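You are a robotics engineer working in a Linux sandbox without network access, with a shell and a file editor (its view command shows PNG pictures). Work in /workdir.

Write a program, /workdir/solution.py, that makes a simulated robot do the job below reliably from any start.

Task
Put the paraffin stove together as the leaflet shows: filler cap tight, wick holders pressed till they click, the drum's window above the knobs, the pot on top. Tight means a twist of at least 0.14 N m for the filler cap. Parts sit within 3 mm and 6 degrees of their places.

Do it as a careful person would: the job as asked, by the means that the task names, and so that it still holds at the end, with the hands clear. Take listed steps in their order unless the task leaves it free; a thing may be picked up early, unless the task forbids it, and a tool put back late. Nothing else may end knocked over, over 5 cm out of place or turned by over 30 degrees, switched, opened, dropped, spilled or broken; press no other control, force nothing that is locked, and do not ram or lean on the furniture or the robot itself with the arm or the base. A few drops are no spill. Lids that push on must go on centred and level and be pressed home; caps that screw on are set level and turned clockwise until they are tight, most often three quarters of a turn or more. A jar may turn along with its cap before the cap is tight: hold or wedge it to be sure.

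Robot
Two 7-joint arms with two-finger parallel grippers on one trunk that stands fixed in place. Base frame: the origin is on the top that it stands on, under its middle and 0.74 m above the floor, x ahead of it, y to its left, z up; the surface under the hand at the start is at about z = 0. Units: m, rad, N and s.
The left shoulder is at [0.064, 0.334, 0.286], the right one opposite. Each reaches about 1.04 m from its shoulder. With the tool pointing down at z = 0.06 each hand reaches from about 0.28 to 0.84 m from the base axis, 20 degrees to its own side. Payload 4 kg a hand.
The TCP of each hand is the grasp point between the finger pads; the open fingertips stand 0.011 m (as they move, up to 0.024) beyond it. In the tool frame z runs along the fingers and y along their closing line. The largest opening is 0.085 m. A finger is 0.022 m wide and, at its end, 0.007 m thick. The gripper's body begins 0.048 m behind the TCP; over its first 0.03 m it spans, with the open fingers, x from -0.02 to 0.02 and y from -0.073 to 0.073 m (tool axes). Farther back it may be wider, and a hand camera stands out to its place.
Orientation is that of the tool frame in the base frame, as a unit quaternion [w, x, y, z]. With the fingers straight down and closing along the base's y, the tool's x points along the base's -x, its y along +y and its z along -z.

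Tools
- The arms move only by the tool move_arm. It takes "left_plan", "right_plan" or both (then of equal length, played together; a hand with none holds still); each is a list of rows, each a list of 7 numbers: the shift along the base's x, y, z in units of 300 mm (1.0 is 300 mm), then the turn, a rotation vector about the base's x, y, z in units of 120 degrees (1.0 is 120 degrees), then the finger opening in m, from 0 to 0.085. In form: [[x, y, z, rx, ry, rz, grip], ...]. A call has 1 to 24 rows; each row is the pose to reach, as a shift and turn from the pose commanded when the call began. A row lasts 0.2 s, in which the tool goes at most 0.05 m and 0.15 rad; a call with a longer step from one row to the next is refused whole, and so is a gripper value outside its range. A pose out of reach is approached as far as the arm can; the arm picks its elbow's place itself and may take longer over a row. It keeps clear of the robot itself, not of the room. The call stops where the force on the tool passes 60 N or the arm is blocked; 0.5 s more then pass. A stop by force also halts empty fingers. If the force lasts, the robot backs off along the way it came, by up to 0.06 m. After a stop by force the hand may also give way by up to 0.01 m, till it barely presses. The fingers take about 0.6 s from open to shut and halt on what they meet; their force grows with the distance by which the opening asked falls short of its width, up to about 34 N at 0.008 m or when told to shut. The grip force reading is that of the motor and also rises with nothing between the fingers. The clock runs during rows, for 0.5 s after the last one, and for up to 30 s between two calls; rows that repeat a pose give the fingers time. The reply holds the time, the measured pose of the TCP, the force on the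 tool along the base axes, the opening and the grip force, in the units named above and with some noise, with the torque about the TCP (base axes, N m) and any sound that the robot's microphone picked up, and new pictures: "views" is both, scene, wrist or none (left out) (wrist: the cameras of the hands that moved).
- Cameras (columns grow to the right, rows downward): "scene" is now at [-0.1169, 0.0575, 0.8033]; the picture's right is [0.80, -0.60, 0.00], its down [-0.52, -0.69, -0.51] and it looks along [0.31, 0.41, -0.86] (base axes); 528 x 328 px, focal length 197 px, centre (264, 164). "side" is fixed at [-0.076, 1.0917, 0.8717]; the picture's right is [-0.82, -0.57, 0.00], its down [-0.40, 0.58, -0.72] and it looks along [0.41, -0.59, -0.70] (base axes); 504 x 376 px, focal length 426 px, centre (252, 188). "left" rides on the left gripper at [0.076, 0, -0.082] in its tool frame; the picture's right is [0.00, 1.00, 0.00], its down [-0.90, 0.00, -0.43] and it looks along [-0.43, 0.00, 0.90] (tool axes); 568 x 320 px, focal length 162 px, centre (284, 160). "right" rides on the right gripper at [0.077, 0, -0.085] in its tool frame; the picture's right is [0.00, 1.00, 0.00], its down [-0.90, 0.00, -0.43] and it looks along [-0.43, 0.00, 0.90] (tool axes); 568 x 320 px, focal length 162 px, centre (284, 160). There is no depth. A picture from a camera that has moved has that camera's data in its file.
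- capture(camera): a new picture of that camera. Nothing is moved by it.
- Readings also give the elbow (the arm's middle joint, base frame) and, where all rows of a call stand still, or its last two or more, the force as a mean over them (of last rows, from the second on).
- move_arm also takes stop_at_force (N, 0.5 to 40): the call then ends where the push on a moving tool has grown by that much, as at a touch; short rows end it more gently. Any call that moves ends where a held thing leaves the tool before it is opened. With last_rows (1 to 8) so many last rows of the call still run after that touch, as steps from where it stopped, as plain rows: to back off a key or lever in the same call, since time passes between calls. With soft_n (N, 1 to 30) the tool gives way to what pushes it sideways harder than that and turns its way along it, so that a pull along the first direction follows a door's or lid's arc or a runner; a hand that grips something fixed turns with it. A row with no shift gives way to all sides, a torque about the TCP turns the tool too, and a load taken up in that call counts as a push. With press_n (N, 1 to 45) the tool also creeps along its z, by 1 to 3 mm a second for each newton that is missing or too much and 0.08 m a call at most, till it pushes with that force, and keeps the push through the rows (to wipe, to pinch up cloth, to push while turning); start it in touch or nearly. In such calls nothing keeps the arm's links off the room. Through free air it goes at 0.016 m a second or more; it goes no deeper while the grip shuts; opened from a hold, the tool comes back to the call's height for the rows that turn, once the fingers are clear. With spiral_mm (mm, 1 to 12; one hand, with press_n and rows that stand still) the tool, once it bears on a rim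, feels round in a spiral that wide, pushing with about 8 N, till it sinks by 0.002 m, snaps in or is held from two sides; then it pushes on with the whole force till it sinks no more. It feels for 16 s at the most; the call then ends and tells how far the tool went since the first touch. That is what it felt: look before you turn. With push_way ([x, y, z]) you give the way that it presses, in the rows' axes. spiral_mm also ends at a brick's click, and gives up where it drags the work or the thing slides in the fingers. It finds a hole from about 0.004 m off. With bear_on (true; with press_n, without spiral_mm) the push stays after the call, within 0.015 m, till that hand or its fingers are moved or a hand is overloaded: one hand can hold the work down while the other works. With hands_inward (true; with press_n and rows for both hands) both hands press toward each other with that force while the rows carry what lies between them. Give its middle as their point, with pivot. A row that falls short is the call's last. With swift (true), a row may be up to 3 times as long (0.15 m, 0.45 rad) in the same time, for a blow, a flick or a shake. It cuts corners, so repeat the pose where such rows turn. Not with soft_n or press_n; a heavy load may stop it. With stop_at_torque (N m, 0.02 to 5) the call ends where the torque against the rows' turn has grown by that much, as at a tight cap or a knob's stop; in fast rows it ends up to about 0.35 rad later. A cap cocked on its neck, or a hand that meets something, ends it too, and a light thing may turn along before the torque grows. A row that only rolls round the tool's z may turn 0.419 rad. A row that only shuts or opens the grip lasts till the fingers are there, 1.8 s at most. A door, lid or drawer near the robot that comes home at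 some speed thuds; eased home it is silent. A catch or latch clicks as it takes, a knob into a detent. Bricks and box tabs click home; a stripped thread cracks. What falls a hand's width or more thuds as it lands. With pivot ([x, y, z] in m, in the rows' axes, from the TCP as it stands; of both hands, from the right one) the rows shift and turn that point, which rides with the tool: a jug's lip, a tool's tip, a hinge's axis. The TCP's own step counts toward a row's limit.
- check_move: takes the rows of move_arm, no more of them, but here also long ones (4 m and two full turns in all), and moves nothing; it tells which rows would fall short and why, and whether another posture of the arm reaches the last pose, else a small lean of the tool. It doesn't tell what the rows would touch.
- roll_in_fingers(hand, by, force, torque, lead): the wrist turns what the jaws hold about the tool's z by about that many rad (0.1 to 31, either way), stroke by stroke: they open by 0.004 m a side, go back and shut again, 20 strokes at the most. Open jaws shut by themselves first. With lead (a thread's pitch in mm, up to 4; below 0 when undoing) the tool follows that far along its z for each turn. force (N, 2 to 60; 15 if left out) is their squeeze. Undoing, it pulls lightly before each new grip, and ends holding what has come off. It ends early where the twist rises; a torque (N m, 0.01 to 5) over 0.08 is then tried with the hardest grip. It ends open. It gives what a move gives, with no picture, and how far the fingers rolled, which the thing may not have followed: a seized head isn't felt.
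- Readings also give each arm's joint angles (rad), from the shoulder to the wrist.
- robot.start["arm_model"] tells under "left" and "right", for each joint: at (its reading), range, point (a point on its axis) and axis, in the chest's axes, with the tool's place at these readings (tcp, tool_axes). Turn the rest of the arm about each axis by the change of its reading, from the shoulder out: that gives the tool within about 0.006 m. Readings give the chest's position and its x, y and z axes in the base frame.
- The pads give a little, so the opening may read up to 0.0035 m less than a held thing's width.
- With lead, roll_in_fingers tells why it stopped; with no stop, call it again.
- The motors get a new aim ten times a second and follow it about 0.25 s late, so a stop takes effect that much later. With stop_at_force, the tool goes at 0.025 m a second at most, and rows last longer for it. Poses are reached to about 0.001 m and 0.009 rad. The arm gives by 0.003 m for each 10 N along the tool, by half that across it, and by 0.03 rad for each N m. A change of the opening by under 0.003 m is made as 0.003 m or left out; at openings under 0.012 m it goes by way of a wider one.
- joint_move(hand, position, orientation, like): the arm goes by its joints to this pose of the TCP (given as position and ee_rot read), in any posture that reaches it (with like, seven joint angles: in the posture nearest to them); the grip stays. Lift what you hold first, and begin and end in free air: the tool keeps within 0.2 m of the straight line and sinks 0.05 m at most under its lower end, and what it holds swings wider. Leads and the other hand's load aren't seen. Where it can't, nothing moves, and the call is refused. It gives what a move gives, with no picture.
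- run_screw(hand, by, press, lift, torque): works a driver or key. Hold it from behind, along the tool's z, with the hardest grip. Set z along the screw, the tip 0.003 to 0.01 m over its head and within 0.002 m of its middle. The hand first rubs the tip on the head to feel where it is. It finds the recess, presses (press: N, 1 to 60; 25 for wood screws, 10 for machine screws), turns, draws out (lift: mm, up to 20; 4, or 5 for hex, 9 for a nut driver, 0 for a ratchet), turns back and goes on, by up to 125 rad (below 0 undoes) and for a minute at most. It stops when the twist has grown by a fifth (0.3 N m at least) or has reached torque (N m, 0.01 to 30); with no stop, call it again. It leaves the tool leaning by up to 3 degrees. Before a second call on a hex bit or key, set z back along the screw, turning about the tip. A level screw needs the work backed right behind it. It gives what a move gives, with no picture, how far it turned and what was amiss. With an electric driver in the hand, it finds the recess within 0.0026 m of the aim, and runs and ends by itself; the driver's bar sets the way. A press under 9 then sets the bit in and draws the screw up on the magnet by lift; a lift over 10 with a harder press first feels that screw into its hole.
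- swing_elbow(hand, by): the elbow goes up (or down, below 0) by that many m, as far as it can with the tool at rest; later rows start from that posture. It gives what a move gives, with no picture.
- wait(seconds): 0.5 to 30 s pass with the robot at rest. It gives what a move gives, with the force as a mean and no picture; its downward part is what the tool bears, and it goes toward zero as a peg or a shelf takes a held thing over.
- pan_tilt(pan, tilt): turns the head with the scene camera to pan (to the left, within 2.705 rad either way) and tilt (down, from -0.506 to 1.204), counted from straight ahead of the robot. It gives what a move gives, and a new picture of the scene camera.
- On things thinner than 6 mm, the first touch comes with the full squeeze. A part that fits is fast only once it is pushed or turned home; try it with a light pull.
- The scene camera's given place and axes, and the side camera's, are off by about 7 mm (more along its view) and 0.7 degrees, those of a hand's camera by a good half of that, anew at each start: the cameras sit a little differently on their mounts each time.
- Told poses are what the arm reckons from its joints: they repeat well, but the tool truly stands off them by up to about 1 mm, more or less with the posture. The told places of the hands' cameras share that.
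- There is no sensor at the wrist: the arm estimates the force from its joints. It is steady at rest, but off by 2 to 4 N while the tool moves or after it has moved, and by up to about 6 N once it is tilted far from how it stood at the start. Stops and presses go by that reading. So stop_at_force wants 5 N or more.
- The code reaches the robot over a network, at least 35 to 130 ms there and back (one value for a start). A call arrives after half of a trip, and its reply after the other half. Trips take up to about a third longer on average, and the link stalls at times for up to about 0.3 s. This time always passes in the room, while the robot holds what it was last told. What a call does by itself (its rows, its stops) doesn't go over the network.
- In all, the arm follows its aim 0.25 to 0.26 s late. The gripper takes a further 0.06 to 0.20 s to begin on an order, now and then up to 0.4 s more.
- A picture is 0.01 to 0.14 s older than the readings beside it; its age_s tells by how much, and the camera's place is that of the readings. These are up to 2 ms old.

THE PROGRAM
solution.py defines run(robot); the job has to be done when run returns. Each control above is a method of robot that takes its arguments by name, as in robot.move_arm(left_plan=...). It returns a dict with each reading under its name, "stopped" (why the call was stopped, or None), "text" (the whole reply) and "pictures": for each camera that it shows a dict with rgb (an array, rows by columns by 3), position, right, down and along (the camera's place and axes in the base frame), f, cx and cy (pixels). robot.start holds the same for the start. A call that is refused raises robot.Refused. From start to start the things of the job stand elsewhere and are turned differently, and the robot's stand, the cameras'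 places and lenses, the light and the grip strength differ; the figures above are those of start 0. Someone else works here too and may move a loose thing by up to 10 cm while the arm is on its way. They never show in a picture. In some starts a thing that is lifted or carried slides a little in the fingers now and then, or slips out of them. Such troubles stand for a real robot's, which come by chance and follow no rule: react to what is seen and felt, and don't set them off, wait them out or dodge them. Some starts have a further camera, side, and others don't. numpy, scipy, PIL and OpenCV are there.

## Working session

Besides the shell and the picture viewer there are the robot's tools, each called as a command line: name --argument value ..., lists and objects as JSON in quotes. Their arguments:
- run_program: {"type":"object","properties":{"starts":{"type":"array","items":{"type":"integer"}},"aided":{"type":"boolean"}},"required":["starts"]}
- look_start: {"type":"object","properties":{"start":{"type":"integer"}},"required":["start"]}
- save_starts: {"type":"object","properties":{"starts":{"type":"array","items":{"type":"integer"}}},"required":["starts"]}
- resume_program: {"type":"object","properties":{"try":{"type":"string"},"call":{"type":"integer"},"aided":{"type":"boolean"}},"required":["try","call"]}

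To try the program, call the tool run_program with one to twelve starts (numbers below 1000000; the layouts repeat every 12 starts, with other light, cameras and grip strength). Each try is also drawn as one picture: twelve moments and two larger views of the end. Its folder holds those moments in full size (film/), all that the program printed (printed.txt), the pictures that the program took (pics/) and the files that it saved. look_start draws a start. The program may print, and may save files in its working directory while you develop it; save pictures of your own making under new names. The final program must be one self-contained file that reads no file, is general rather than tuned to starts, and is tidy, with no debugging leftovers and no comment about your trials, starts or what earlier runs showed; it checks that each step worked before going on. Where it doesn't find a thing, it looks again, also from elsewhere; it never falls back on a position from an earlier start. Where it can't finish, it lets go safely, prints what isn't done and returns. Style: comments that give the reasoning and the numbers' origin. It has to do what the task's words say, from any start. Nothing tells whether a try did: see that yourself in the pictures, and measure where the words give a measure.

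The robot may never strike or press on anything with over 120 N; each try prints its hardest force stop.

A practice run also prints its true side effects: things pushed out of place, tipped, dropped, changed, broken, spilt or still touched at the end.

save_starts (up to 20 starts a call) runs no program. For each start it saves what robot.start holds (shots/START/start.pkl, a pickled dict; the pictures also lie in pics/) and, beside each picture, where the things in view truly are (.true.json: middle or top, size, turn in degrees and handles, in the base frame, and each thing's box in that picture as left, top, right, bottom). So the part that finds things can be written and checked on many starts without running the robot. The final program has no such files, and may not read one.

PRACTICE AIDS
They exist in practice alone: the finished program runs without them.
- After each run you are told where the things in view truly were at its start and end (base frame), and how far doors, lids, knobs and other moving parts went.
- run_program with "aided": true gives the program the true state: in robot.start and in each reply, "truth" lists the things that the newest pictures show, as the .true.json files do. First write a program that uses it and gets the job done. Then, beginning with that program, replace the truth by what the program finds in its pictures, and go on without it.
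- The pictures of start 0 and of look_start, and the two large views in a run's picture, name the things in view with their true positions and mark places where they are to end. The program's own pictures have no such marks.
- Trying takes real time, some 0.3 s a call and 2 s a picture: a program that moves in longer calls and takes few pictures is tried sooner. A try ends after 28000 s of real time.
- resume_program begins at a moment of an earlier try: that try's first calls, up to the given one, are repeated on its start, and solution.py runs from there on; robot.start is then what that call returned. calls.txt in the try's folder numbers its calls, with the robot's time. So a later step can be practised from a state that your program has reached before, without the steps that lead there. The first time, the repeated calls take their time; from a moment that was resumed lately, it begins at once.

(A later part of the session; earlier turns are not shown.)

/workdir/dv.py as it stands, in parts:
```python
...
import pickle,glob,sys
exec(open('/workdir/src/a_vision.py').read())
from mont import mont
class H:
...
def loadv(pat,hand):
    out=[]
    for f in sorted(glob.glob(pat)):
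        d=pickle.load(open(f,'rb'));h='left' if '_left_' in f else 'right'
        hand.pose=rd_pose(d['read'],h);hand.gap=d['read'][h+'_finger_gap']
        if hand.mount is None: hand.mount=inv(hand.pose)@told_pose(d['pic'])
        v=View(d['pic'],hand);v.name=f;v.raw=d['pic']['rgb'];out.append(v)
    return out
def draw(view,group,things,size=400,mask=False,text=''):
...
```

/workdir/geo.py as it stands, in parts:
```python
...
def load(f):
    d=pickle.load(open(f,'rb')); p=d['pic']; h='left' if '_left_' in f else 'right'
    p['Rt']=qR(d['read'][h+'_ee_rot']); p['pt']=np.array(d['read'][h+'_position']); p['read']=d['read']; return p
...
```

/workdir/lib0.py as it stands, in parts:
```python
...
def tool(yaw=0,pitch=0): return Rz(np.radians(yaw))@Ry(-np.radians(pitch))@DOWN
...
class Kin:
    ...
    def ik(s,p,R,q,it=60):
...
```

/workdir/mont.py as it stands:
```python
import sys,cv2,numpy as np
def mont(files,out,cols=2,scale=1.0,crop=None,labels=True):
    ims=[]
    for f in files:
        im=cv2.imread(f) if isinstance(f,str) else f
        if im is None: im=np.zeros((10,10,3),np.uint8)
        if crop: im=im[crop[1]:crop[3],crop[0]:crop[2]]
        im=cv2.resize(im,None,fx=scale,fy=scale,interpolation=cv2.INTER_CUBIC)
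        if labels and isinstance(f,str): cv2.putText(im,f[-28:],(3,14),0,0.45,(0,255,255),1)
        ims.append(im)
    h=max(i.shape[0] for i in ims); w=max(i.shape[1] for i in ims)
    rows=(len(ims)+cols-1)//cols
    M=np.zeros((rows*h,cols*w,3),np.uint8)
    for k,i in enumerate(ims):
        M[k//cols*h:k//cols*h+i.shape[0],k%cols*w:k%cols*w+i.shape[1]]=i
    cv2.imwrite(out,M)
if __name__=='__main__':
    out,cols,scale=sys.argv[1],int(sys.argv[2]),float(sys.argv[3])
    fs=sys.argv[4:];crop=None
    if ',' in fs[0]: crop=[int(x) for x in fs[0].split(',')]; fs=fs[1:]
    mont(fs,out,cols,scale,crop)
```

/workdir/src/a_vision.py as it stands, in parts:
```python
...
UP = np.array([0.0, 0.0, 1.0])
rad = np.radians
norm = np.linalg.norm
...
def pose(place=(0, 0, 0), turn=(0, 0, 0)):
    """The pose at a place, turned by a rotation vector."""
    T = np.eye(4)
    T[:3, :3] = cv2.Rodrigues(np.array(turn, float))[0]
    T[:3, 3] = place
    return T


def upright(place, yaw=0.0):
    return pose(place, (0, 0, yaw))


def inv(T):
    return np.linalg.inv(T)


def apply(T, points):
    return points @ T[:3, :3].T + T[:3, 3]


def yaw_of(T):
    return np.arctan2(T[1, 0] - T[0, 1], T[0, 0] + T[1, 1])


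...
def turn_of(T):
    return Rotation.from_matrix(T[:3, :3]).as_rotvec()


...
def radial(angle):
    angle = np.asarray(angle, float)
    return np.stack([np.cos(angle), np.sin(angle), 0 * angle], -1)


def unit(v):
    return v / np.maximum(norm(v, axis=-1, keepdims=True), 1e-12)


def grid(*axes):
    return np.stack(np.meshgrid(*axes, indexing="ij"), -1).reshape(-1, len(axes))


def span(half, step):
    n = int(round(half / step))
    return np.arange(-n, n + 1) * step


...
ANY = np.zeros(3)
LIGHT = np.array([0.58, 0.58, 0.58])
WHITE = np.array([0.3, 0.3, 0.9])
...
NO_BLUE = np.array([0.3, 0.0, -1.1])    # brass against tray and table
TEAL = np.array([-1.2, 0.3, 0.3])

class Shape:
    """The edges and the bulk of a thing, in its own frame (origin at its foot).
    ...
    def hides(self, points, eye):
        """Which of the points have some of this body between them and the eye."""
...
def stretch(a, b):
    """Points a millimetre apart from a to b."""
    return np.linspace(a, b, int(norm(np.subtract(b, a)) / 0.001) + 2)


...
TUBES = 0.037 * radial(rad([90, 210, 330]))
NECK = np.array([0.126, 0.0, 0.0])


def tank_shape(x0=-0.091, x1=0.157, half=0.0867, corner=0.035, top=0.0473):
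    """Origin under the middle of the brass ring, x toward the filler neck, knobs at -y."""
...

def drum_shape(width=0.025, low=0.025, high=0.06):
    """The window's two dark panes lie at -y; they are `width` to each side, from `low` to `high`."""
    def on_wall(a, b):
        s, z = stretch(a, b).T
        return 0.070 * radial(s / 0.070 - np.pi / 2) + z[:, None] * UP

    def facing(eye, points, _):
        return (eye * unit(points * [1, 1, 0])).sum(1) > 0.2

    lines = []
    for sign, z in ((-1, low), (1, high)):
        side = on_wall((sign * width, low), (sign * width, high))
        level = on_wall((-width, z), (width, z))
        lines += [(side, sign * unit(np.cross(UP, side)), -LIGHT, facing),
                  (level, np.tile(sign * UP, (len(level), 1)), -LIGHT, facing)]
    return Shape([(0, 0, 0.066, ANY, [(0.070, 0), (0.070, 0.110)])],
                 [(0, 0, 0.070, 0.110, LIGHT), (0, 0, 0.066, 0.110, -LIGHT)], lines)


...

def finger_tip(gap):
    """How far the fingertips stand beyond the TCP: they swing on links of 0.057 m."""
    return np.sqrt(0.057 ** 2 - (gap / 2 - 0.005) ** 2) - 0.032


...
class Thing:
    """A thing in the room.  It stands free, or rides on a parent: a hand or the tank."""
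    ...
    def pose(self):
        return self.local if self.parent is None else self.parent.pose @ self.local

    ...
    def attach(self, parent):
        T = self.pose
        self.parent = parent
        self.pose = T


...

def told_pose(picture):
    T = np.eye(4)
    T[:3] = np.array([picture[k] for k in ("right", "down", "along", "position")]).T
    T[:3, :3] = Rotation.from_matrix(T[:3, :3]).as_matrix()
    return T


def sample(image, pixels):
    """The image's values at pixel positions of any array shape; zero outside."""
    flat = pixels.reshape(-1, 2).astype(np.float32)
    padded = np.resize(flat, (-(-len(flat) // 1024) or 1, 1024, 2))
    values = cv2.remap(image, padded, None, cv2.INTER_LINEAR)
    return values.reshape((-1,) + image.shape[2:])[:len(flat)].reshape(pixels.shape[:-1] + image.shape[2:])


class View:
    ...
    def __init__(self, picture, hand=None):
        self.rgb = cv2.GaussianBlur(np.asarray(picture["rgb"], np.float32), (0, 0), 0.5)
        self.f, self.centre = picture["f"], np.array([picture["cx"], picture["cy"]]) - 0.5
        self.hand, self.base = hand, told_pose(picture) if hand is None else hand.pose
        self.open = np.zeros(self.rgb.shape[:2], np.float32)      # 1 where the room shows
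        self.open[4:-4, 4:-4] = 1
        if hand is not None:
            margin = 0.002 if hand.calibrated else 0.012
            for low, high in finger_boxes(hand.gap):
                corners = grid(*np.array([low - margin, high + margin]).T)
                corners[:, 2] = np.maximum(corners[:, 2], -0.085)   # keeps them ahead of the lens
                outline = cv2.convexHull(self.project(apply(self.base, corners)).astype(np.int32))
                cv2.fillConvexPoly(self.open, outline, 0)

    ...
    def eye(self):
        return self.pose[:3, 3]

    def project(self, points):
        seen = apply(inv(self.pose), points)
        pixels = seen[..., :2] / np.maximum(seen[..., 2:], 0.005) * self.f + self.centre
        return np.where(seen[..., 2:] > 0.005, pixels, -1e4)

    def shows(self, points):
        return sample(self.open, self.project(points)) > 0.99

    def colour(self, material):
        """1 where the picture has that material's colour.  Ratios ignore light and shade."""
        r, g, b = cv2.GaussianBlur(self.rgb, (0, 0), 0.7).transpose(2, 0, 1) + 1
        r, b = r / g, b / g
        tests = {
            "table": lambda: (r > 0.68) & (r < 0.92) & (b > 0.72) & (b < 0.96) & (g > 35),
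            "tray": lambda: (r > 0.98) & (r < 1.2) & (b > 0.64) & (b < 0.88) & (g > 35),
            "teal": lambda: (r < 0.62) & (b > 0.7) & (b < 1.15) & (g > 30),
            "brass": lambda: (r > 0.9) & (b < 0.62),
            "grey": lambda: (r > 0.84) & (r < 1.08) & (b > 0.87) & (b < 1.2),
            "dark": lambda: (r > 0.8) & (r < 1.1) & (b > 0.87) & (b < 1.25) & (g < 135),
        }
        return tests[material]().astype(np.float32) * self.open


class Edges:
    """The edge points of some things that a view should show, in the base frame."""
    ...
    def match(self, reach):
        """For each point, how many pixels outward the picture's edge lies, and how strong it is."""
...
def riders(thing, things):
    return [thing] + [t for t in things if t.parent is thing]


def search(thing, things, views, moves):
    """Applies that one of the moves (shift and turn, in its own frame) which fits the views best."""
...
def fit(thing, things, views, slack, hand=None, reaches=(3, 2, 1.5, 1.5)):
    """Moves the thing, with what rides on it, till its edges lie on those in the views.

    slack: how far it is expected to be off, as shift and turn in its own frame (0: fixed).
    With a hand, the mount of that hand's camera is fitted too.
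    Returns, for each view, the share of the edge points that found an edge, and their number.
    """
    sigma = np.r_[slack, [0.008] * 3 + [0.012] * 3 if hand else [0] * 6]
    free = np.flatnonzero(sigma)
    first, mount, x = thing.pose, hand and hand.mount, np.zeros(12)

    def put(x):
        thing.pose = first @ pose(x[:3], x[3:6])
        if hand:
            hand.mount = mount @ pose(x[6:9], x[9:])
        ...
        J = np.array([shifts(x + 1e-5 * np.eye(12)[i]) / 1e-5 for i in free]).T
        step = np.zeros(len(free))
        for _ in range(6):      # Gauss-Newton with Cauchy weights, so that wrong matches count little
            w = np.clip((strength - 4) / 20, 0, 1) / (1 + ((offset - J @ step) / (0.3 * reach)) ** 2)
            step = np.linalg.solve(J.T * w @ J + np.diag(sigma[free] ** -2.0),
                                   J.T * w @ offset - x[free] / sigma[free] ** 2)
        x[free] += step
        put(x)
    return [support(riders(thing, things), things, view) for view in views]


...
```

View /workdir/v/a.png

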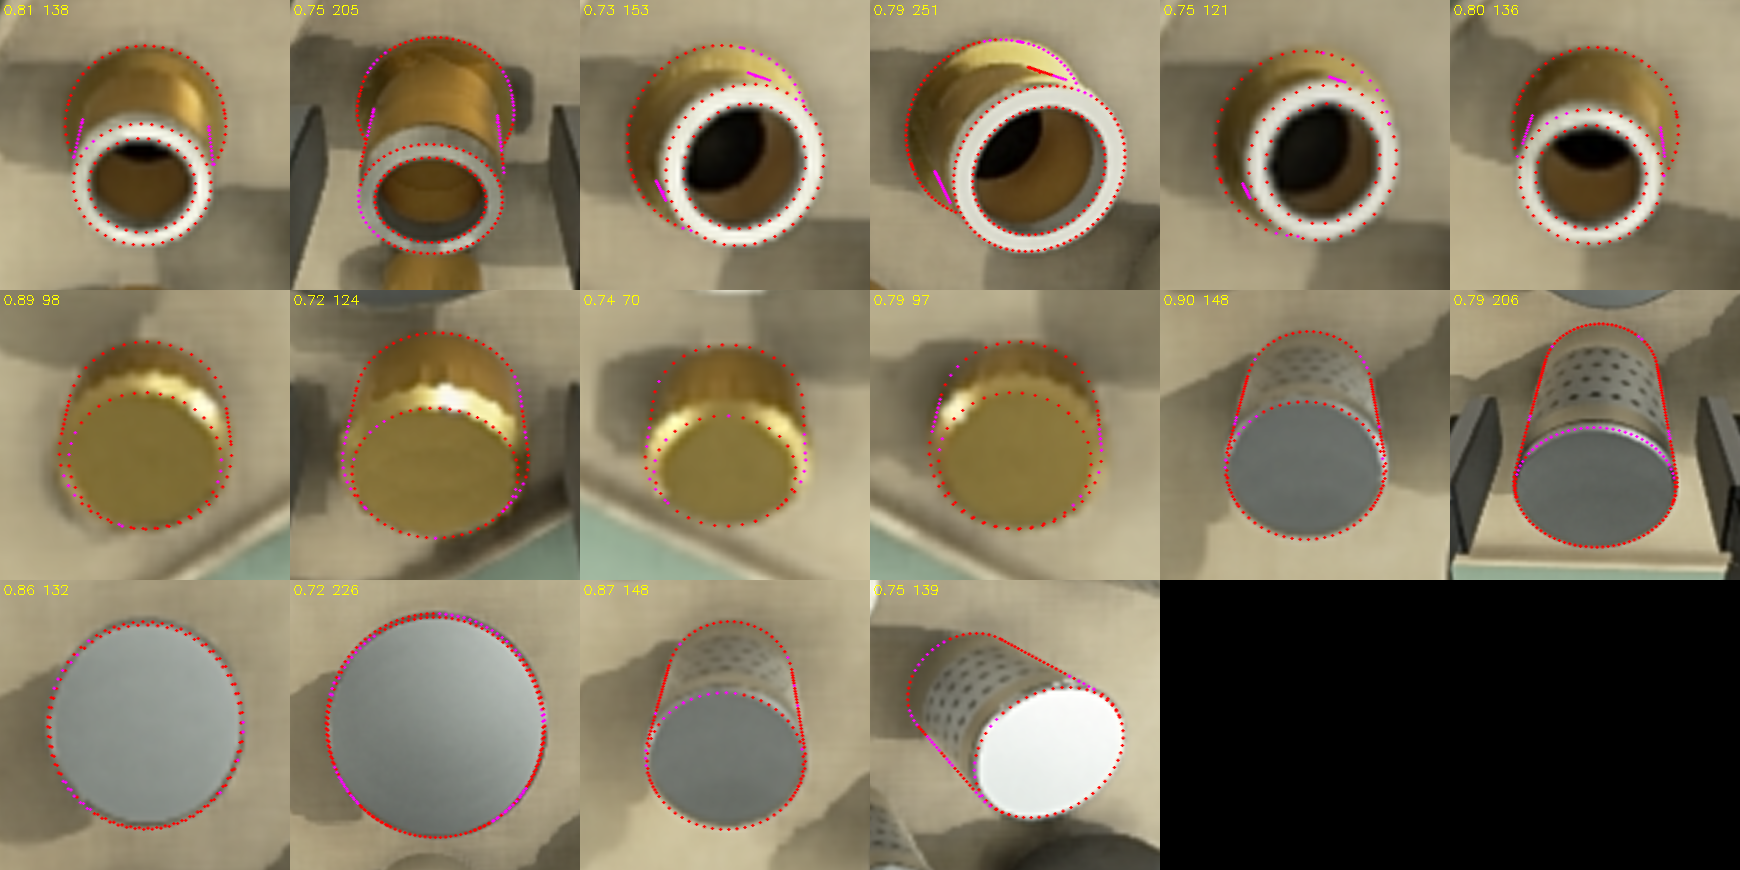

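View /workdir/v/b.png

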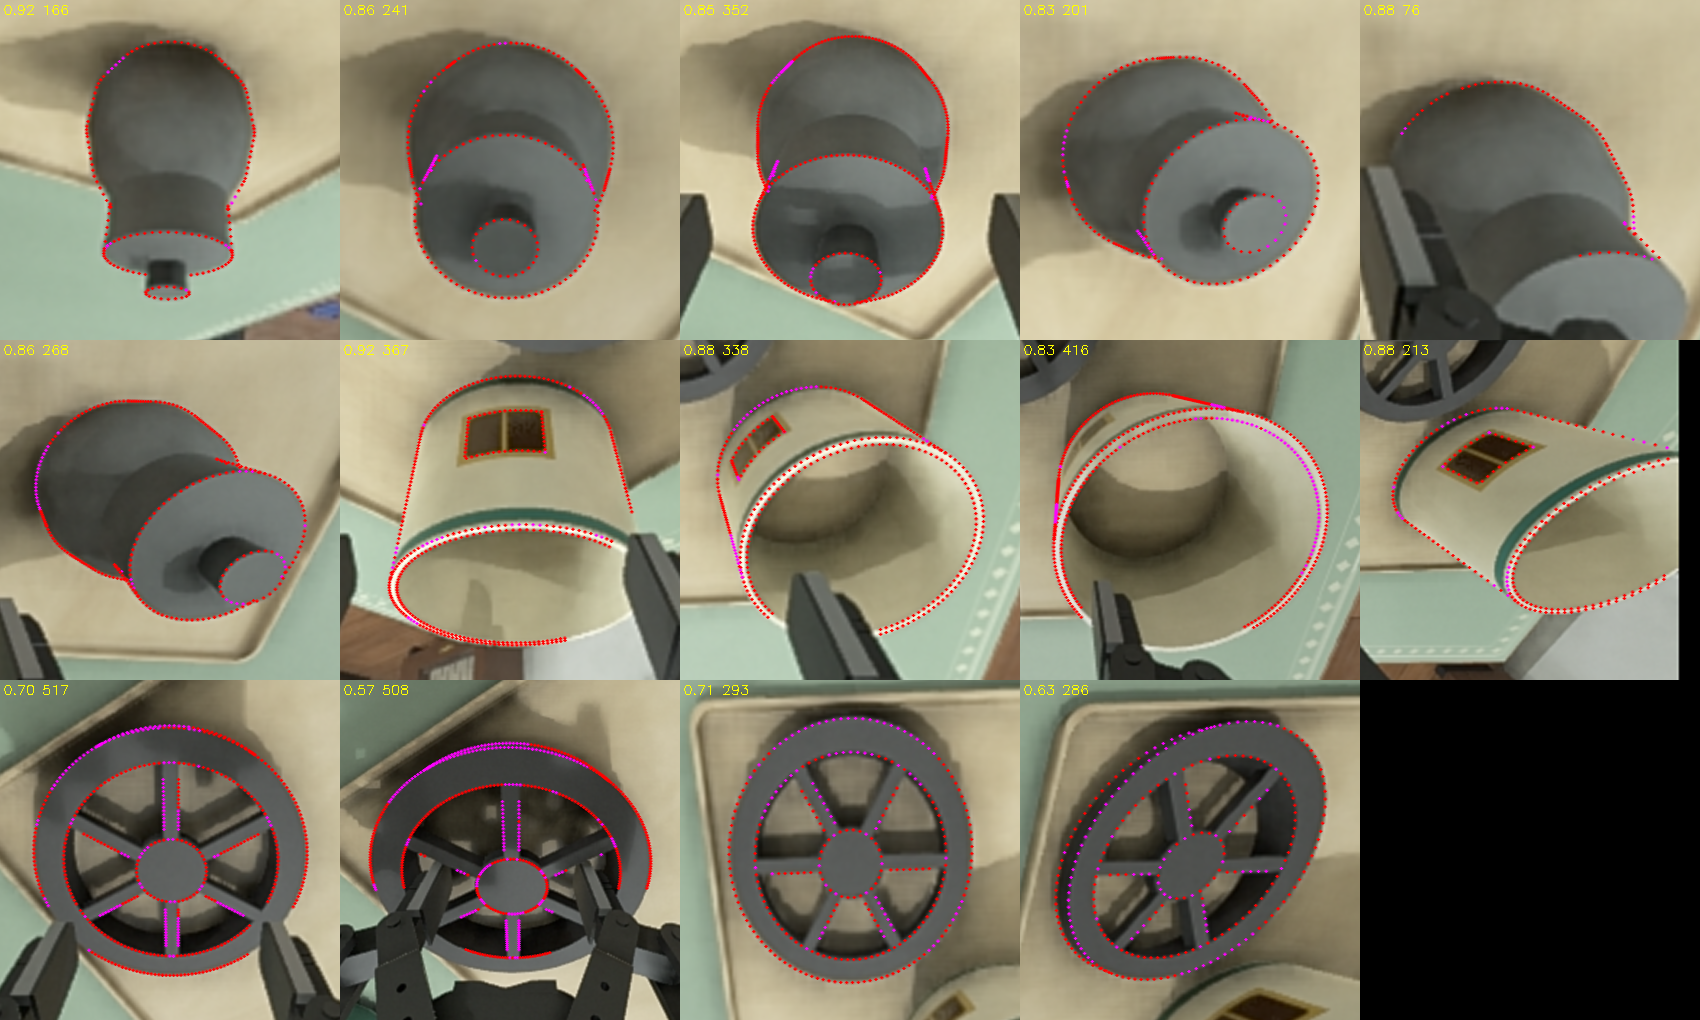

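```bash
cd /workdir && cat > t_ik.py <<'E'
from lib0 import *
import pickle
for s in (0,7):
  st=pickle.load(open(f'shots/{s}/start.pkl','rb'))
  for h in('left','right'):
    k=Kin(st,h);S=np.array([0.064,0.334 if h=='left' else -0.334,0.286])
    print(s,h,st[h+'_position'],st[h+'_joint angles'],st[h+'_ee_rot'])
    for az,yaw,pitch in((0,0,0),(30,0,0),(0,-60,0),(0,-90,-20)):
        p=S+0.45*np.array([np.cos(np.radians(az)),np.sin(np.radians(az)),0]);p[2]=0.1
        q,e=k.ik(p,tool(yaw,pitch),[np.radians(az),0.4,0,1.6,0,1.1,1.0]); print('   ',az,yaw,pitch,np.round(q,2),round(e,4))
E
python3 t_ik.py; grep -h "over t" runs/006_start0/printed.txt | cut -c1-220 | head -4
```

```text
0 left [0.3959, 0.4338, 0.3071] [0.845, 0.356, 1.546, 1.765, -0.363, 1.381, -2.368] [0.0, 0.001, 1.0, 0.0]
    0 0 0 [-0.01  0.59  0.    1.78  0.    0.77 -3.13] 0.0
    30 0 0 [-0.53  0.6   0.    1.77  0.    0.77 -2.61] 0.0
    0 -60 0 [-0.01  0.59  0.    1.78  0.    0.77 -2.08] 0.0
    0 -90 -20 [ 0.22  0.64  0.    1.75  0.45  0.87 -2.1 ] 0.0
0 right [0.3709, 0.064, 0.239] [0.892, 0.51, -0.012, 1.4, 0.007, 1.232, 2.236] [0.0, 0.001, 1.0, 0.0]
    0 0 0 [-0.01  0.59  0.    1.78  0.    0.77 -3.13] 0.0
    30 0 0 [0.51 0.59 0.   1.79 0.   0.77 2.63] 0.0
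    0 -60 0 [-0.01  0.59  0.    1.78  0.    0.77  2.11] 0.0
    0 -90 -20 [-0.24  0.65  0.    1.75 -0.44  0.88  2.12] 0.0
7 left [0.4592, -0.0178, 0.3691] [0.618, 0.553, -0.206, 0.92, 0.108, 1.677, 2.36] [0.0, 0.001, 1.0, 0.0]
    0 0 0 [-0.01  0.59  0.    1.78  0.    0.77 -3.13] 0.0
    30 0 0 [-0.53  0.59  0.    1.77  0.    0.77 -2.61] 0.0
    0 -60 0 [-0.01  0.59  0.    1.78  0.    0.77 -2.08] 0.0
    0 -90 -20 [ 0.22  0.64  0.    1.75  0.45  0.87 -2.1 ] 0.0
7 right [0.4255, -0.4606, 0.3241] [0.37, 0.246, 0.92, 1.609, -0.197, 1.388, -2.566] [-0.001, -0.002, 1.0, 0.0]
    0 0 0 [-0.01  0.59  0.    1.78  0.    0.77 -3.13] 0.0
    30 0 0 [0.51 0.59 0.   1.79 0.   0.77 2.63] 0.0
    0 -60 0 [-0.01  0.59  0.    1.78  0.    0.77  2.11] 0.0
    0 -90 -20 [-0.24  0.65  0.    1.75 -0.44  0.88  2.12] 0.0
wick over t 19.2 [0.2295, 0.0902, 0.2002] F [2.0, -0.1, 1.6] T [0.1, 0.25, -0.05] gap 0.0552 0.0 q [0.881, 0.112, -0.077, 2.126, 0.012, 0.901, -3.06] None
wick over t 29.7 [0.4536, 0.443, 0.1693] F [1.2, -2.1, -0.4] T [0.36, 0.03, -0.11] gap 0.0308 34.1 q [0.286, 0.475, 0.799, 1.864, -0.405, 0.97, -2.225] None
wick over t 44.1 [0.2327, 0.1581, 0.2003] F [3.0, -1.4, 1.2] T [0.2, 0.32, -0.05] gap 0.0556 0.2 q [1.223, 0.127, 0.48, 2.138, -0.042, 1.066, -2.99] None
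wick over t 53.9 [0.4042, 0.4811, 0.17] F [1.1, -2.2, 1.1] T [0.36, -0.09, 0.01] gap 0.0312 33.5 q [0.216, 0.368, 0.637, 1.983, -0.052, 0.838, -1.45] None
```

```bash
cd /workdir
for r in 006 007 008; do grep -hE "above|down|pressed|heard|snap|shut|roll" runs/${r}_start0/printed.txt | sed -E 's/ q \[[^]]*\]//; s/ T \[[^]]*\]//' | cut -c1-190 | head -17; done; python3 - <<'E'
import pickle,numpy as np
for s in range(12):
    st=pickle.load(open(f'/workdir/shots/{s}/start.pkl','rb'));print(s,np.round(st['left_joint angles'],1),np.round(st['right_joint angles'],1))
E
```

```text
wick shut t 23.9 [0.229, 0.0902, 0.0394] F [2.1, -1.5, 0.9] gap 0.0308 34.3 None
wick above [0.45338198 0.44276086 0.085     ] t 33.6 [0.4536, 0.4436, 0.1147] F [2.1, -1.6, 0.7] gap 0.0308 34.2 None
wick down t 35.3 [0.4539, 0.4417, 0.1017] F [1.9, -2.0, 1.8] gap 0.0308 34.3 stopped in row 6 (left hand): the force on the tool changed by as much as was asked; the commanded pose now lies 
wick pressed t 37.7 [0.4542, 0.4411, 0.0831] F [-3.0, -6.1, 26.1] gap 0.0308 34.0 None
     ['heard: snap']
wick shut t 48.7 [0.2335, 0.1582, 0.0391] F [0.1, -2.3, 1.2] gap 0.0312 33.8 None
wick above [0.40413637 0.48126475 0.08483289] t 56.1 [0.4037, 0.4816, 0.1145] F [3.0, -2.1, 1.5] gap 0.0312 33.5 None
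wick down t 58.0 [0.4045, 0.481, 0.0998] F [1.7, -0.7, 2.6] gap 0.0308 33.7 stopped in row 6 (left hand): the force on the tool changed by as much as was asked; the commanded pose now lies o
wick pressed t 60.3 [0.4048, 0.4801, 0.085] F [-0.8, -5.2, 12.0] gap 0.0304 33.6 None
wick shut t 71.3 [0.2386, 0.2264, 0.0381] F [0.6, -1.3, 2.9] gap 0.032 34.1 None
wick above [0.39123442 0.41730853 0.08446162] t 79.0 [0.3911, 0.4178, 0.1148] F [2.9, -0.4, 3.0] gap 0.032 33.9 None
wick down t 80.8 [0.3918, 0.416, 0.1004] F [3.7, -3.0, 3.2] gap 0.032 33.8 stopped in row 6 (left hand): the force on the tool changed by as much as was asked; the commanded pose now lies on
wick pressed t 83.1 [0.3921, 0.4157, 0.082] F [-0.8, -4.8, 23.9] gap 0.032 33.8 None
     ['heard: snap']
fill shut t 96.8 [0.2622, 0.0275, 0.0385] F [2.7, -3.6, 17.6] gap 0.0324 34.5 None
fill above [0.39712677 0.32410021 0.0879    ] t 103.8 [0.3969, 0.324, 0.1044] F [3.0, -0.8, 3.8] gap 0.0324 34.4 None
fill down t 104.8 [0.3966, 0.3239, 0.1043] F [2.4, -0.9, 1.7] gap 0.0324 34.0 stopped in row 2 (left hand): the force on the tool changed by as much as was asked; the commanded pose now lies
     ['heard: snap']
fill shut t 105.0 [0.2602, 0.0311, 0.0335] F [1.2, -0.1, 1.5] gap 0.0324 34.3 None
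fill above [0.39712677 0.32410021 0.0879    ] t 111.2 [0.3969, 0.3236, 0.104] F [1.4, 0.0, 0.8] gap 0.0324 33.9 None
fill down t 112.8 [0.3979, 0.3229, 0.0944] F [0.4, 0.2, 3.5] gap 0.0324 34.3 stopped in row 5 (left hand): the force on the tool changed by as much as was asked; the commanded pose now lies 
roll t 161.8 [0.3982, 0.3224, 0.0916] F [2.8, -0.6, 1.4] gap 0.048 0.1 None
     ['fingers rolled: 12.008', 'strokes: 5']
roll t 188.8 [0.3978, 0.3229, 0.0909] F [0.1, -1.2, 0.2] gap 0.048 0.1 the twist at the wrist rose to the torque asked for
     ['fingers rolled: 3.508', 'strokes: 4', 'stopped: the twist at the wrist rose to the torque asked for']
flame shut t 205.4 [0.3032, 0.0863, 0.052] F [1.6, -0.2, 1.9] gap 0.0404 34.2 None
flame above [0.45338198 0.44276086 0.1       ] t 213.9 [0.4529, 0.4426, 0.1382] F [2.2, -0.2, -0.6] gap 0.0404 34.1 None
flame down t 216.9 [0.4535, 0.4423, 0.1008] F [-0.2, 0.0, 2.9] gap 0.0404 34.1 stopped in row 12 (left hand): the force on the tool changed by as much as was asked; the commanded pose now li
flame shut t 227.9 [0.3072, 0.1564, 0.0516] F [0.0, -1.3, 2.3] gap 0.0404 34.0 None
flame above [0.4035779  0.48309141 0.1       ] t 235.1 [0.4033, 0.4834, 0.1381] F [1.8, -0.8, 2.5] gap 0.0404 33.9 None
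flame down t 238.2 [0.4035, 0.4831, 0.1007] F [1.0, -1.9, 4.0] gap 0.0404 33.8 stopped in row 12 (left hand): the force on the tool changed by as much as was asked; the commanded pose now li
flame shut t 249.1 [0.3114, 0.2252, 0.0527] F [3.1, -0.3, 1.6] gap 0.0404 33.1 None
flame above [0.39355266 0.41979454 0.1       ] t 255.8 [0.3935, 0.4198, 0.1383] F [-1.0, -0.9, 2.6] gap 0.0404 33.7 None
flame down t 258.9 [0.394, 0.4192, 0.1018] F [2.0, -2.5, 2.0] gap 0.0404 34.1 stopped in row 12 (left hand): the force on the tool changed by as much as was asked; the commanded pose now lie
drum shut t 279.2 [0.4259, 0.7763, 0.1108] F [0.6, 0.3, 3.1] gap 0.004 31.1 None
drum above [0.35736337 0.41558188 0.155     ] t 287.9 [0.3572, 0.4155, 0.2241] F [0.9, -0.5, -0.6] gap 0.004 30.7 None
drum down t 291.8 [0.3572, 0.4156, 0.1548] F [1.8, -1.5, -0.4] gap 0.004 30.5 stopped in row 13 (left hand): the force on the tool changed by as much as was asked; the commanded pose now lie
grate shut t 303.5 [0.2902, 0.7376, 0.0329] F [1.7, -0.1, 3.7] gap 0.0532 32.9 None
grate above [0.41683751 0.44854894 0.1785    ] t 310.8 [0.4164, 0.4489, 0.1945] F [0.7, -1.7, -1.6] gap 0.0532 32.9 None
grate down t 312.9 [0.4183, 0.4491, 0.1779] F [1.0, 1.2, -1.9] gap 0.0532 32.8 stopped in row 6 (left hand): the force on the tool changed by as much as was asked; the commanded pose now lie
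pot shut t 329.5 [0.4053, 0.108, 0.1002] F [-0.9, -1.8, 1.5] gap 0.0528 33.0 None
pot above [0.41683751 0.44854894 0.268     ] t 336.9 [0.4174, 0.4483, 0.2769] F [0.8, -1.7, -3.2] gap 0.0528 33.4 None
pot down t 338.7 [0.417, 0.4485, 0.2673] F [-0.2, -0.3, -1.8] gap 0.0528 33.7 stopped in row 5 (left hand): the force on the tool changed by as much as was asked; the commanded pose now lies
0 [ 0.8  0.4  1.5  1.8 -0.4  1.4 -2.4] [ 0.9  0.5 -0.   1.4  0.   1.2  2.2]
1 [-0.3  0.5  0.4  1.4 -0.2  1.3 -2.4] [ 0.9  0.4  0.   1.2 -0.   1.5  2.3]
2 [ 0.8  0.6  0.1  0.8 -0.   1.7  2.4] [ 0.2  0.2  0.8  1.7 -0.1  1.3 -2.6]
3 [-0.3  0.5  0.5  1.4 -0.2  1.3 -2.4] [ 0.9  0.4  0.   1.2 -0.   1.5  2.3]
4 [-0.1  0.4 -0.8  1.6  0.3  1.3  2.5] [-0.1  0.3 -0.7  1.6  0.2  1.3  2.5]
5 [-0.3  0.4  0.5  1.4 -0.2  1.4 -2.4] [ 0.9  0.4  0.   1.4 -0.   1.3  2.3]
6 [-0.4  0.4  0.4  1.5 -0.2  1.3 -2.3] [ 0.9  0.4  0.   1.3 -0.   1.4  2.3]
7 [ 0.6  0.6 -0.2  0.9  0.1  1.7  2.4] [ 0.4  0.2  0.9  1.6 -0.2  1.4 -2.6]
8 [-0.4  0.3  0.4  1.5 -0.1  1.4 -2.4] [0.8 0.4 0.  1.4 0.  1.3 2.3]
9 [-0.4  0.   0.1  1.7 -0.   1.5 -2.6] [ 0.8  0.7 -0.   1.   0.   1.4  2.3]
10 [ 0.   0.1  0.6  1.7 -0.1  1.4 -2.5] [ 0.9  0.4  0.   1.2 -0.   1.6  2.3]
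11 [ 0.   0.3 -0.6  1.4  0.2  1.5  2.5] [-0.7  0.5 -1.3  1.5  0.5  1.5  2.5]
```

```bash
cd /workdir && python3 - <<'E'
s=open('src/a_vision.py').read()
a=s.index('def drum_shape');b=s.index('def finger_tip')
s=s[:a]+'''def drum_shape(width=0.021, low=0.033, high=0.065):
    """The window's two dark panes lie at -y; they are `width` to each side, from `low` to `high`."""
    def on_wall(a, b):
        s, z = stretch(a, b).T
        return 0.070 * radial(s / 0.070 - np.pi / 2) + z[:, None] * UP

    def facing(eye, points, _):
        return (eye * unit(points * [1, 1, 0])).sum(1) > 0.2

    lines = []
    for sign, z in ((-1, low), (1, high)):
        side = on_wall((sign * width, low), (sign * width, high))
        level = on_wall((-width, z), (width, z))
        lines += [(side, sign * unit(np.cross(UP, side)), -LIGHT, facing),
                  (level, np.tile(sign * UP, (len(level), 1)), -LIGHT, facing)]
    return Shape([(0, 0, 0.066, ANY, [(0.070, 0), (0.070, 0.110)])],
                 [(0, 0, 0.070, 0.110, LIGHT), (0, 0, 0.066, 0.110, -LIGHT)], lines)


def grate_shape(half=0.0036, hub=0.0187, inner=0.0568):
    """A ring whose lip sinks into the drum, and six spokes, one of them along x."""
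    lines = []
    for k in range(6):
        for sign in (-1, 1):
            out = sign * radial(rad(60 * k + 90))
            points = stretch(0.024 * radial(rad(60 * k)), 0.050 * radial(rad(60 * k))) + half * out + 0.022 * UP
            lines.append((points, np.tile(out, (len(points), 1)), ANY, lambda eye, *_: eye[:, 2] > 0))
    return Shape([(0, 0, inner, None, [(0.064, 0), (0.064, 0.009), (0.072, 0.009), (0.072, 0.022)])],
                 [(0, 0, r, 0.022, ANY) for r in (0.072, inner, hub)],
                 lines, [(0, 0, 0, hub, 0.012, 0.022)])


SHAPES = {
    "tank": tank_shape(),
    "wick holder": Shape(
        [(0, 0, 0.0117, NO_BLUE, [(0.0204, 0), (0.0204, 0.0048), (0.016, 0.007), (0.016, 0.030)]),
         (0, 0, 0.0117, None, [(0.0151, 0.030), (0.0151, 0.036)])],
        [(0, 0, 0.0151, 0.036, WHITE), (0, 0, 0.0117, 0.036, -WHITE)]),
    "filler cap": Shape(
        [(0, 0, 0, NO_BLUE, [(0.0164, 0), (0.0164, 0.0177), (0.0143, 0.021)])],
        [(0, 0, 0.0143, 0.021, ANY)]),
    "flame cap": Shape(
        [(0, 0, 0, ANY, [(0.0205, 0), (0.0205, 0.0535), (0.0197, 0.055)])],
        [(0, 0, 0.0197, 0.055, ANY)]),
    "drum": drum_shape(),
    "grate": grate_shape(),
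    "pot": Shape(
        [(0, 0, 0, GREY, [(0.0274, 0), (0.0365, 0.0143), (0.0388, 0.0335), (0.0342, 0.0538),
                          (0.0257, 0.0698), (0.0269, 0.0921)]),
         (0, 0, 0, None, [(0.0089, 0.0921), (0.0089, 0.108)])],
        [(0, 0, 0.0269, 0.0921, ANY), (0, 0, 0.0089, 0.108, ANY)]),
}
# A material that each thing must show, on a circle (r, z) round its axis.
MARKS = {"tank": ("teal", 0.080, 0.05), "wick holder": ("brass", 0.0185, 0.005),
         "filler cap": ("brass", 0.008, 0.021), "flame cap": ("grey", 0.012, 0.055),
         "drum": (None, 0, 0), "grate": ("dark", 0.0645, 0.022), "pot": ("dark", 0.018, 0.092)}
# After what turn about its axis a thing looks the same; 0 for any.
PERIOD = {"tank": 2 * np.pi, "drum": 2 * np.pi, "grate": np.pi / 3}


'''+s[b:]
s=s.replace('TEAL = np.array','GREY = np.array([-1.2, 0.0, 0.7])       # against the warm tray and the table\nTEAL = np.array')
s=s[:s.index('    return [support(riders(thing, things), things, view) for view in views]')]+'''

def support(group, things, views):
    """The share of the group's visible edge points that lie on an edge; few points count less."""
    good = total = 0
    for view in views:
        edges = Edges(view, group, things)
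        if len(edges.points):
            offset, strength = edges.match(2.5)
            good, total = good + np.sum((np.abs(offset) < 0.9) & (strength > 7)), total + len(offset)
    return good / max(total, 40)


def share(material, points, things, views):
    """The share of the points in sight that have the material's colour (None if none is in sight)."""
    values = []
    for view in views:
        seen = points[view.shows(points)]
        for thing in things:
            back = inv(thing.pose)
            seen = seen[~thing.shape.hides(apply(back, seen), apply(back, view.eye))]
        values += list(sample(view.colour(material), view.project(seen)))
    return np.mean(values) if values else None


def ring_votes(thing, things, views, near, reach, cell=0.002):
    """Places within reach of `near` where the upright thing's rings show, the likeliest first.

    Each picture is laid flat at a ring's height; there, edges vote for the
    middles that they run round.
    """
    axis = span(reach + 0.08, cell)
    plane = (grid(axis, axis, [0.0]) + [near[0], near[1], thing.place[2]]).reshape(len(axis), len(axis), 3)
    rings = {}
    for rider in riders(thing, things):
        for x, y, r, z, _ in rider.shape.rings:
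            centre = apply(inv(thing.pose) @ rider.pose, np.array([x, y, z]))
            if norm(centre[:2]) < 0.004:
                rings.setdefault(centre[2], []).append(r)
    votes, seen = 0, 0.3
    for z, radii in rings.items():
        x, y = np.meshgrid(*[span(max(radii) + cell, cell)] * 2, indexing="ij")
        band = sum(np.maximum(1 - np.abs(np.hypot(x, y) - r) / cell, 0) / r for r in radii)
        band, angle = (band / band.sum()).astype(np.float32), 2 * np.arctan2(y, x).astype(np.float32)
        for view in views:
            pixels = view.project(plane + z * UP)
            flat, shown = sample(view.rgb, pixels), sample(view.open, pixels)
            gx, gy = cv2.Sobel(flat, -1, 0, 1), cv2.Sobel(flat, -1, 1, 0)
            xx, yy, xy = ((a * b) @ np.ones(3, np.float32) for a, b in ((gx, gx), (gy, gy), (gx, gy)))
            weight = shown / (xx + yy + 60 ** 2)
            votes = votes + (cv2.filter2D((xx - yy) * weight, -1, band * np.cos(angle))
                             + cv2.filter2D(2 * xy * weight, -1, band * np.sin(angle)))
            seen = seen + cv2.filter2D(shown, -1, band)
    votes = votes / seen * (norm(plane[..., :2] - near[:2], axis=-1) < reach)
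    peaks = (votes == cv2.dilate(votes, np.ones((9, 9)))) & (votes > 0.12)
    return plane[peaks][np.argsort(-votes[peaks])]


def overlaps(thing, things):
    """Whether the thing's middle lies where another thing stands."""
    middle = apply(thing.pose, thing.shape.height / 2 * UP) * [1, 1, 0]
    for other in things:
        if other is not thing and other.parent is None:
            solids = other.shape.solids
            feet = apply(other.pose, np.c_[solids[:, :2], solids[:, 4:].mean(1)]) * [1, 1, 0]
            if (norm(feet - middle, axis=1) < solids[:, 3] + 0.008).any():
                return True
    return False


def plausible(thing, things, views, least=0.45):
    """Whether the views show the thing where it is thought to be, by its edges and its colour."""
    material, r, z = MARKS[thing.kind]
    points = apply(thing.pose, r * radial(np.arange(24) * np.pi / 12) + (z + 0.001) * UP)
    colour = share(material, points, things, views) if material else None
    return (colour is None or colour > 0.35) and support(riders(thing, things), things, views) > least


def settle(thing, things, views, turn=0.0, sink=0.0):
    """Fits a standing thing that is up to 0.01 m, and up to `turn`, off its supposed pose."""
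    turn = turn if thing.kind in PERIOD else 0.0
    step = 0.9 * min(norm(v.eye - thing.place) for v in views) / views[0].f      # about a pixel
    shifts = grid(*[span(0.01, max(step, 0.001))] * 2, [0], [0], [0], [0])
    for moves in [shifts] + [grid(*[[0]] * 5, span(turn, rad(1.5))), shifts] * (turn > 0):
        search(thing, things, views, moves)
    fit(thing, things, views, [0.004, 0.004, sink, 0, 0, 0.05 * (thing.kind in PERIOD)])


def stand(thing, things, views):
    """Sets a free thing on the tray's floor or on the table, whichever shows round its foot."""
    ring = thing.place * [1, 1, 0] + (thing.shape.radius + 0.008) * radial(np.arange(36) * np.pi / 18)
    tray, table = (share(m, ring, things, views) or 0 for m in ("tray", "table"))
    thing.pose = upright([*thing.place[:2], 0.0 if table > tray else TRAY_FLOOR], yaw_of(thing.pose))


def find(thing, things, views, near, reach, sink=0.0, places=None):
    """Looks for an upright thing within reach of a place.  Leaves its pose as it was if it fails."""
    before = thing.pose
    if places is None:
        places = ring_votes(thing, things, views, near, reach)
    for place in places[:12]:
        thing.pose = upright(place, yaw_of(before))
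        if overlaps(thing, things):
            continue
        if thing.kind != "tank":
            stand(thing, things, views)
        settle(thing, things, views, PERIOD.get(thing.kind, 0) / 2, sink)
        if plausible(thing, things, views) and not overlaps(thing, things):
            return True
    thing.pose = before
    return False
'''
s=s.replace('''    With a hand, the mount of that hand's camera is fitted too.
    Returns, for each view, the share of the edge points that found an edge, and their number.
''','''    With a hand, the mount of that hand's camera is fitted too.
''')
s=s.replace('NECK = np.array([0.126, 0.0, 0.0])\n','NECK = np.array([0.126, 0.0, 0.0])\nTRAY_FLOOR = 0.006\n')
s=s.replace('''        """1 where the picture has that material's colour.  Ratios ignore light and shade."""
        r, g, b = cv2.GaussianBlur(self.rgb, (0, 0), 0.7).transpose(2, 0, 1) + 1
        r, b = r / g, b / g
        tests = {
            "table": lambda: (r > 0.68) & (r < 0.92) & (b > 0.72) & (b < 0.96) & (g > 35),
            "tray": lambda: (r > 0.98) & (r < 1.2) & (b > 0.64) & (b < 0.88) & (g > 35),
            "teal": lambda: (r < 0.62) & (b > 0.7) & (b < 1.15) & (g > 30),
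            "brass": lambda: (r > 0.9) & (b < 0.62),
            "grey": lambda: (r > 0.84) & (r < 1.08) & (b > 0.87) & (b < 1.2),
            "dark": lambda: (r > 0.8) & (r < 1.1) & (b > 0.87) & (b < 1.25) & (g < 135),
        }
        return tests[material]().astype(np.float32) * self.open
''','''        """1 where the picture has that material's colour."""
        if material not in self.masks:
            r, g, b = cv2.GaussianBlur(self.rgb, (0, 0), 0.6).transpose(2, 0, 1) + 1
            low, high = MATERIALS[material]
            self.masks[material] = cv2.inRange(np.dstack([r / g, b / g, g]), low, high) / np.float32(255) * self.open
        return self.masks[material]
''')
s=s.replace('''def told_pose(picture):''','''# Least and most red/green, blue/green and green.  Ratios ignore light and
# shade; the bounds leave room for a colour cast of about 6 %.
MATERIALS = {
    "table": ((0.68, 0.72, 35), (0.92, 0.97, 256)),
    "tray": ((0.98, 0.64, 35), (1.2, 0.88, 256)),
    "teal": ((0.0, 0.7, 25), (0.66, 1.2, 256)),
    "brass": ((0.9, 0.0, 20), (2.5, 0.62, 257)),
    "grey": ((0.84, 0.87, 20), (1.08, 1.2, 257)),
    "dark": ((0.8, 0.87, 10), (1.1, 1.25, 140)),
}


def told_pose(picture):''')
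s=s.replace('''        self.open[4:-4, 4:-4] = 1
''','''        self.open[4:-4, 4:-4] = 1
        self.masks = {}
''')
open('src/a_vision.py','w').write(s)
E
cat > t_hand.py <<'E'
from dv import *
import time
h=H(pickle.load(open('v/mount0.pkl','rb')))
def L(run,*ns): return [v for n in ns for v in loadv(f'runs/{run}_start0/p{n:03d}*.pkl',h)]
ims=[]
def seq(kind,run,n0,xy,yaw=0):
    t=Thing(kind,upright((*xy,0.006),rad(yaw)))
    for k in (0,1,2):
        v=L(run,n0+k); settle(t,[t],v,rad(5)); print(f'{kind[:5]} {v[0].name[-12:-4]}',np.round(t.place[:2],4),'%.2f'%support([t],[t],v),plausible(t,[t],v),end=' | ')
    print()
    t.attach(h);ref=t.local.copy()
    for k in (2,3,4,5,6):
        v=L(run,n0+k);t.local=ref;s0=support([t],[t],v)
        fit(t,[t],v,[.003,.003,.003,.06,.06,.03*(kind in PERIOD)])
        d=t.local[:3,3]-ref[:3,3];a=turn_of(t.local@inv(ref))
        print('     ',v[0].name[-9:-4],np.round(d*1000,1),np.round(np.degrees(a),1),'%.2f %.2f'%(s0,support([t],[t],v)))
        if k in(2,4): ims.append(draw(v[0],[t],[t],290))
seq('wick holder','006',1,(0.229,0.09));seq('wick holder','006',17,(0.236,0.229));seq('filler cap','007',2,(0.26,0.031));seq('flame cap','007',10,(0.303,0.086))
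seq('drum','008',4,(0.426,0.844),-38);seq('grate','008',13,(0.291,0.737),-88);seq('pot','008',22,(0.405,0.108))
mont(ims,'v/a.png',6)
E
python3 t_hand.py
```

```text
wick  ickhover [0.2288 0.0893] 0.81 True | wick  t_wickat [0.229  0.0894] 0.75 True | wick  wickshut [0.2295 0.0896] 0.84 True | 
      kshut [ 0.5  0.  -0.5] [-0.   0.1  0. ] 0.84 0.83
      klift [ 0.4  0.2 -0.4] [-0.3  0.   0. ] 0.72 0.72
      kover [ 0.1  0.2 -0.1] [-0.3  0.2  0. ] 0.88 0.87
      above [-0.1  0.2 -0.1] [-0.3 -0.1  0. ] 0.76 0.76
      kdown [-0.2  0.1  0.1] [-0.2 -0.   0. ] 0.76 0.79
wick  ickhover [0.2363 0.229 ] 0.75 True | wick  t_wickat [0.2367 0.229 ] 0.76 True | wick  wickshut [0.2363 0.2285] 0.77 True | 
      kshut [-0.3 -0.1  0.1] [ 0.2 -0.4  0.1] 0.77 0.76
      klift [-0.4 -0.  -0.1] [ 0.  -0.8  0. ] 0.73 0.70
      kover [ 0.4  0.5 -0.2] [-0.7  0.3 -0.2] 0.78 0.80
      above [ 0.5  0.7 -0.3] [-1.   0.2 -0.3] 0.86 0.87
      kdown [ 0.7  0.2 -0.5] [-0.   0.1 -0. ] 0.98 0.97
fille illhover [0.2598 0.0293] 0.86 True | fille t_fillat [0.2598 0.0295] 0.70 True | fille fillshut [0.2594 0.0299] 0.93 True | 
      lshut [-0.1  0.3  0. ] [-1.1 -0.1  0. ] 0.93 0.95
      llift [-0.1 -0.   0.3] [-0.6  0.1  0. ] 0.79 0.81
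      lover [-0.5  0.1  0.7] [-0.1 -0.2 -0. ] 0.91 0.91
      above [0.3 0.3 0.1] [-0.4  0.6  0. ] 0.57 0.59
      ldown [ 1.7  0.5 -1.2] [-0.6  1.4  0. ] 0.66 0.83
flame amehover [0.3035 0.0854] 0.91 True | flame _flameat [0.3035 0.0847] 0.91 True | flame lameshut [0.3032 0.0847] 0.97 True | 
      eshut [0.3 0.  0.1] [0.2 0.6 0. ] 0.97 0.97
      elift [-0.  -0.   0.3] [0.2 0.5 0. ] 1.00 1.00
      eover [ 0.1 -0.  -0.2] [0.4 0.2 0. ] 0.91 0.92
      above [-0.   0.  -0.2] [0.3 0.1 0. ] 0.94 0.94
      edown [ 0.   0.3 -0.2] [0.  0.2 0. ] 0.86 0.90Traceback (most recent call last):
  File "/workdir/t_hand.py", line 19, in <module>
    seq('drum','008',4,(0.426,0.844),-38);seq('grate','008',13,(0.291,0.737),-88);seq('pot','008',22,(0.405,0.108))
    ~~~^^^^^^^^^^^^^^^^^^^^^^^^^^^^^^^^^^
  File "/workdir/t_hand.py", line 9, in seq
    v=L(run,n0+k); settle(t,[t],v,rad(5)); print(f'{kind[:5]} {v[0].name[-12:-4]}',np.round(t.place[:2],4),'%.2f'%support([t],[t],v),plausible(t,[t],v),end=' | ')
                   ~~~~~~^^^^^^^^^^^^^^^^
  File "<string>", line 565, in settle
TypeError: can't multiply sequence by non-int of type 'numpy.bool'
```

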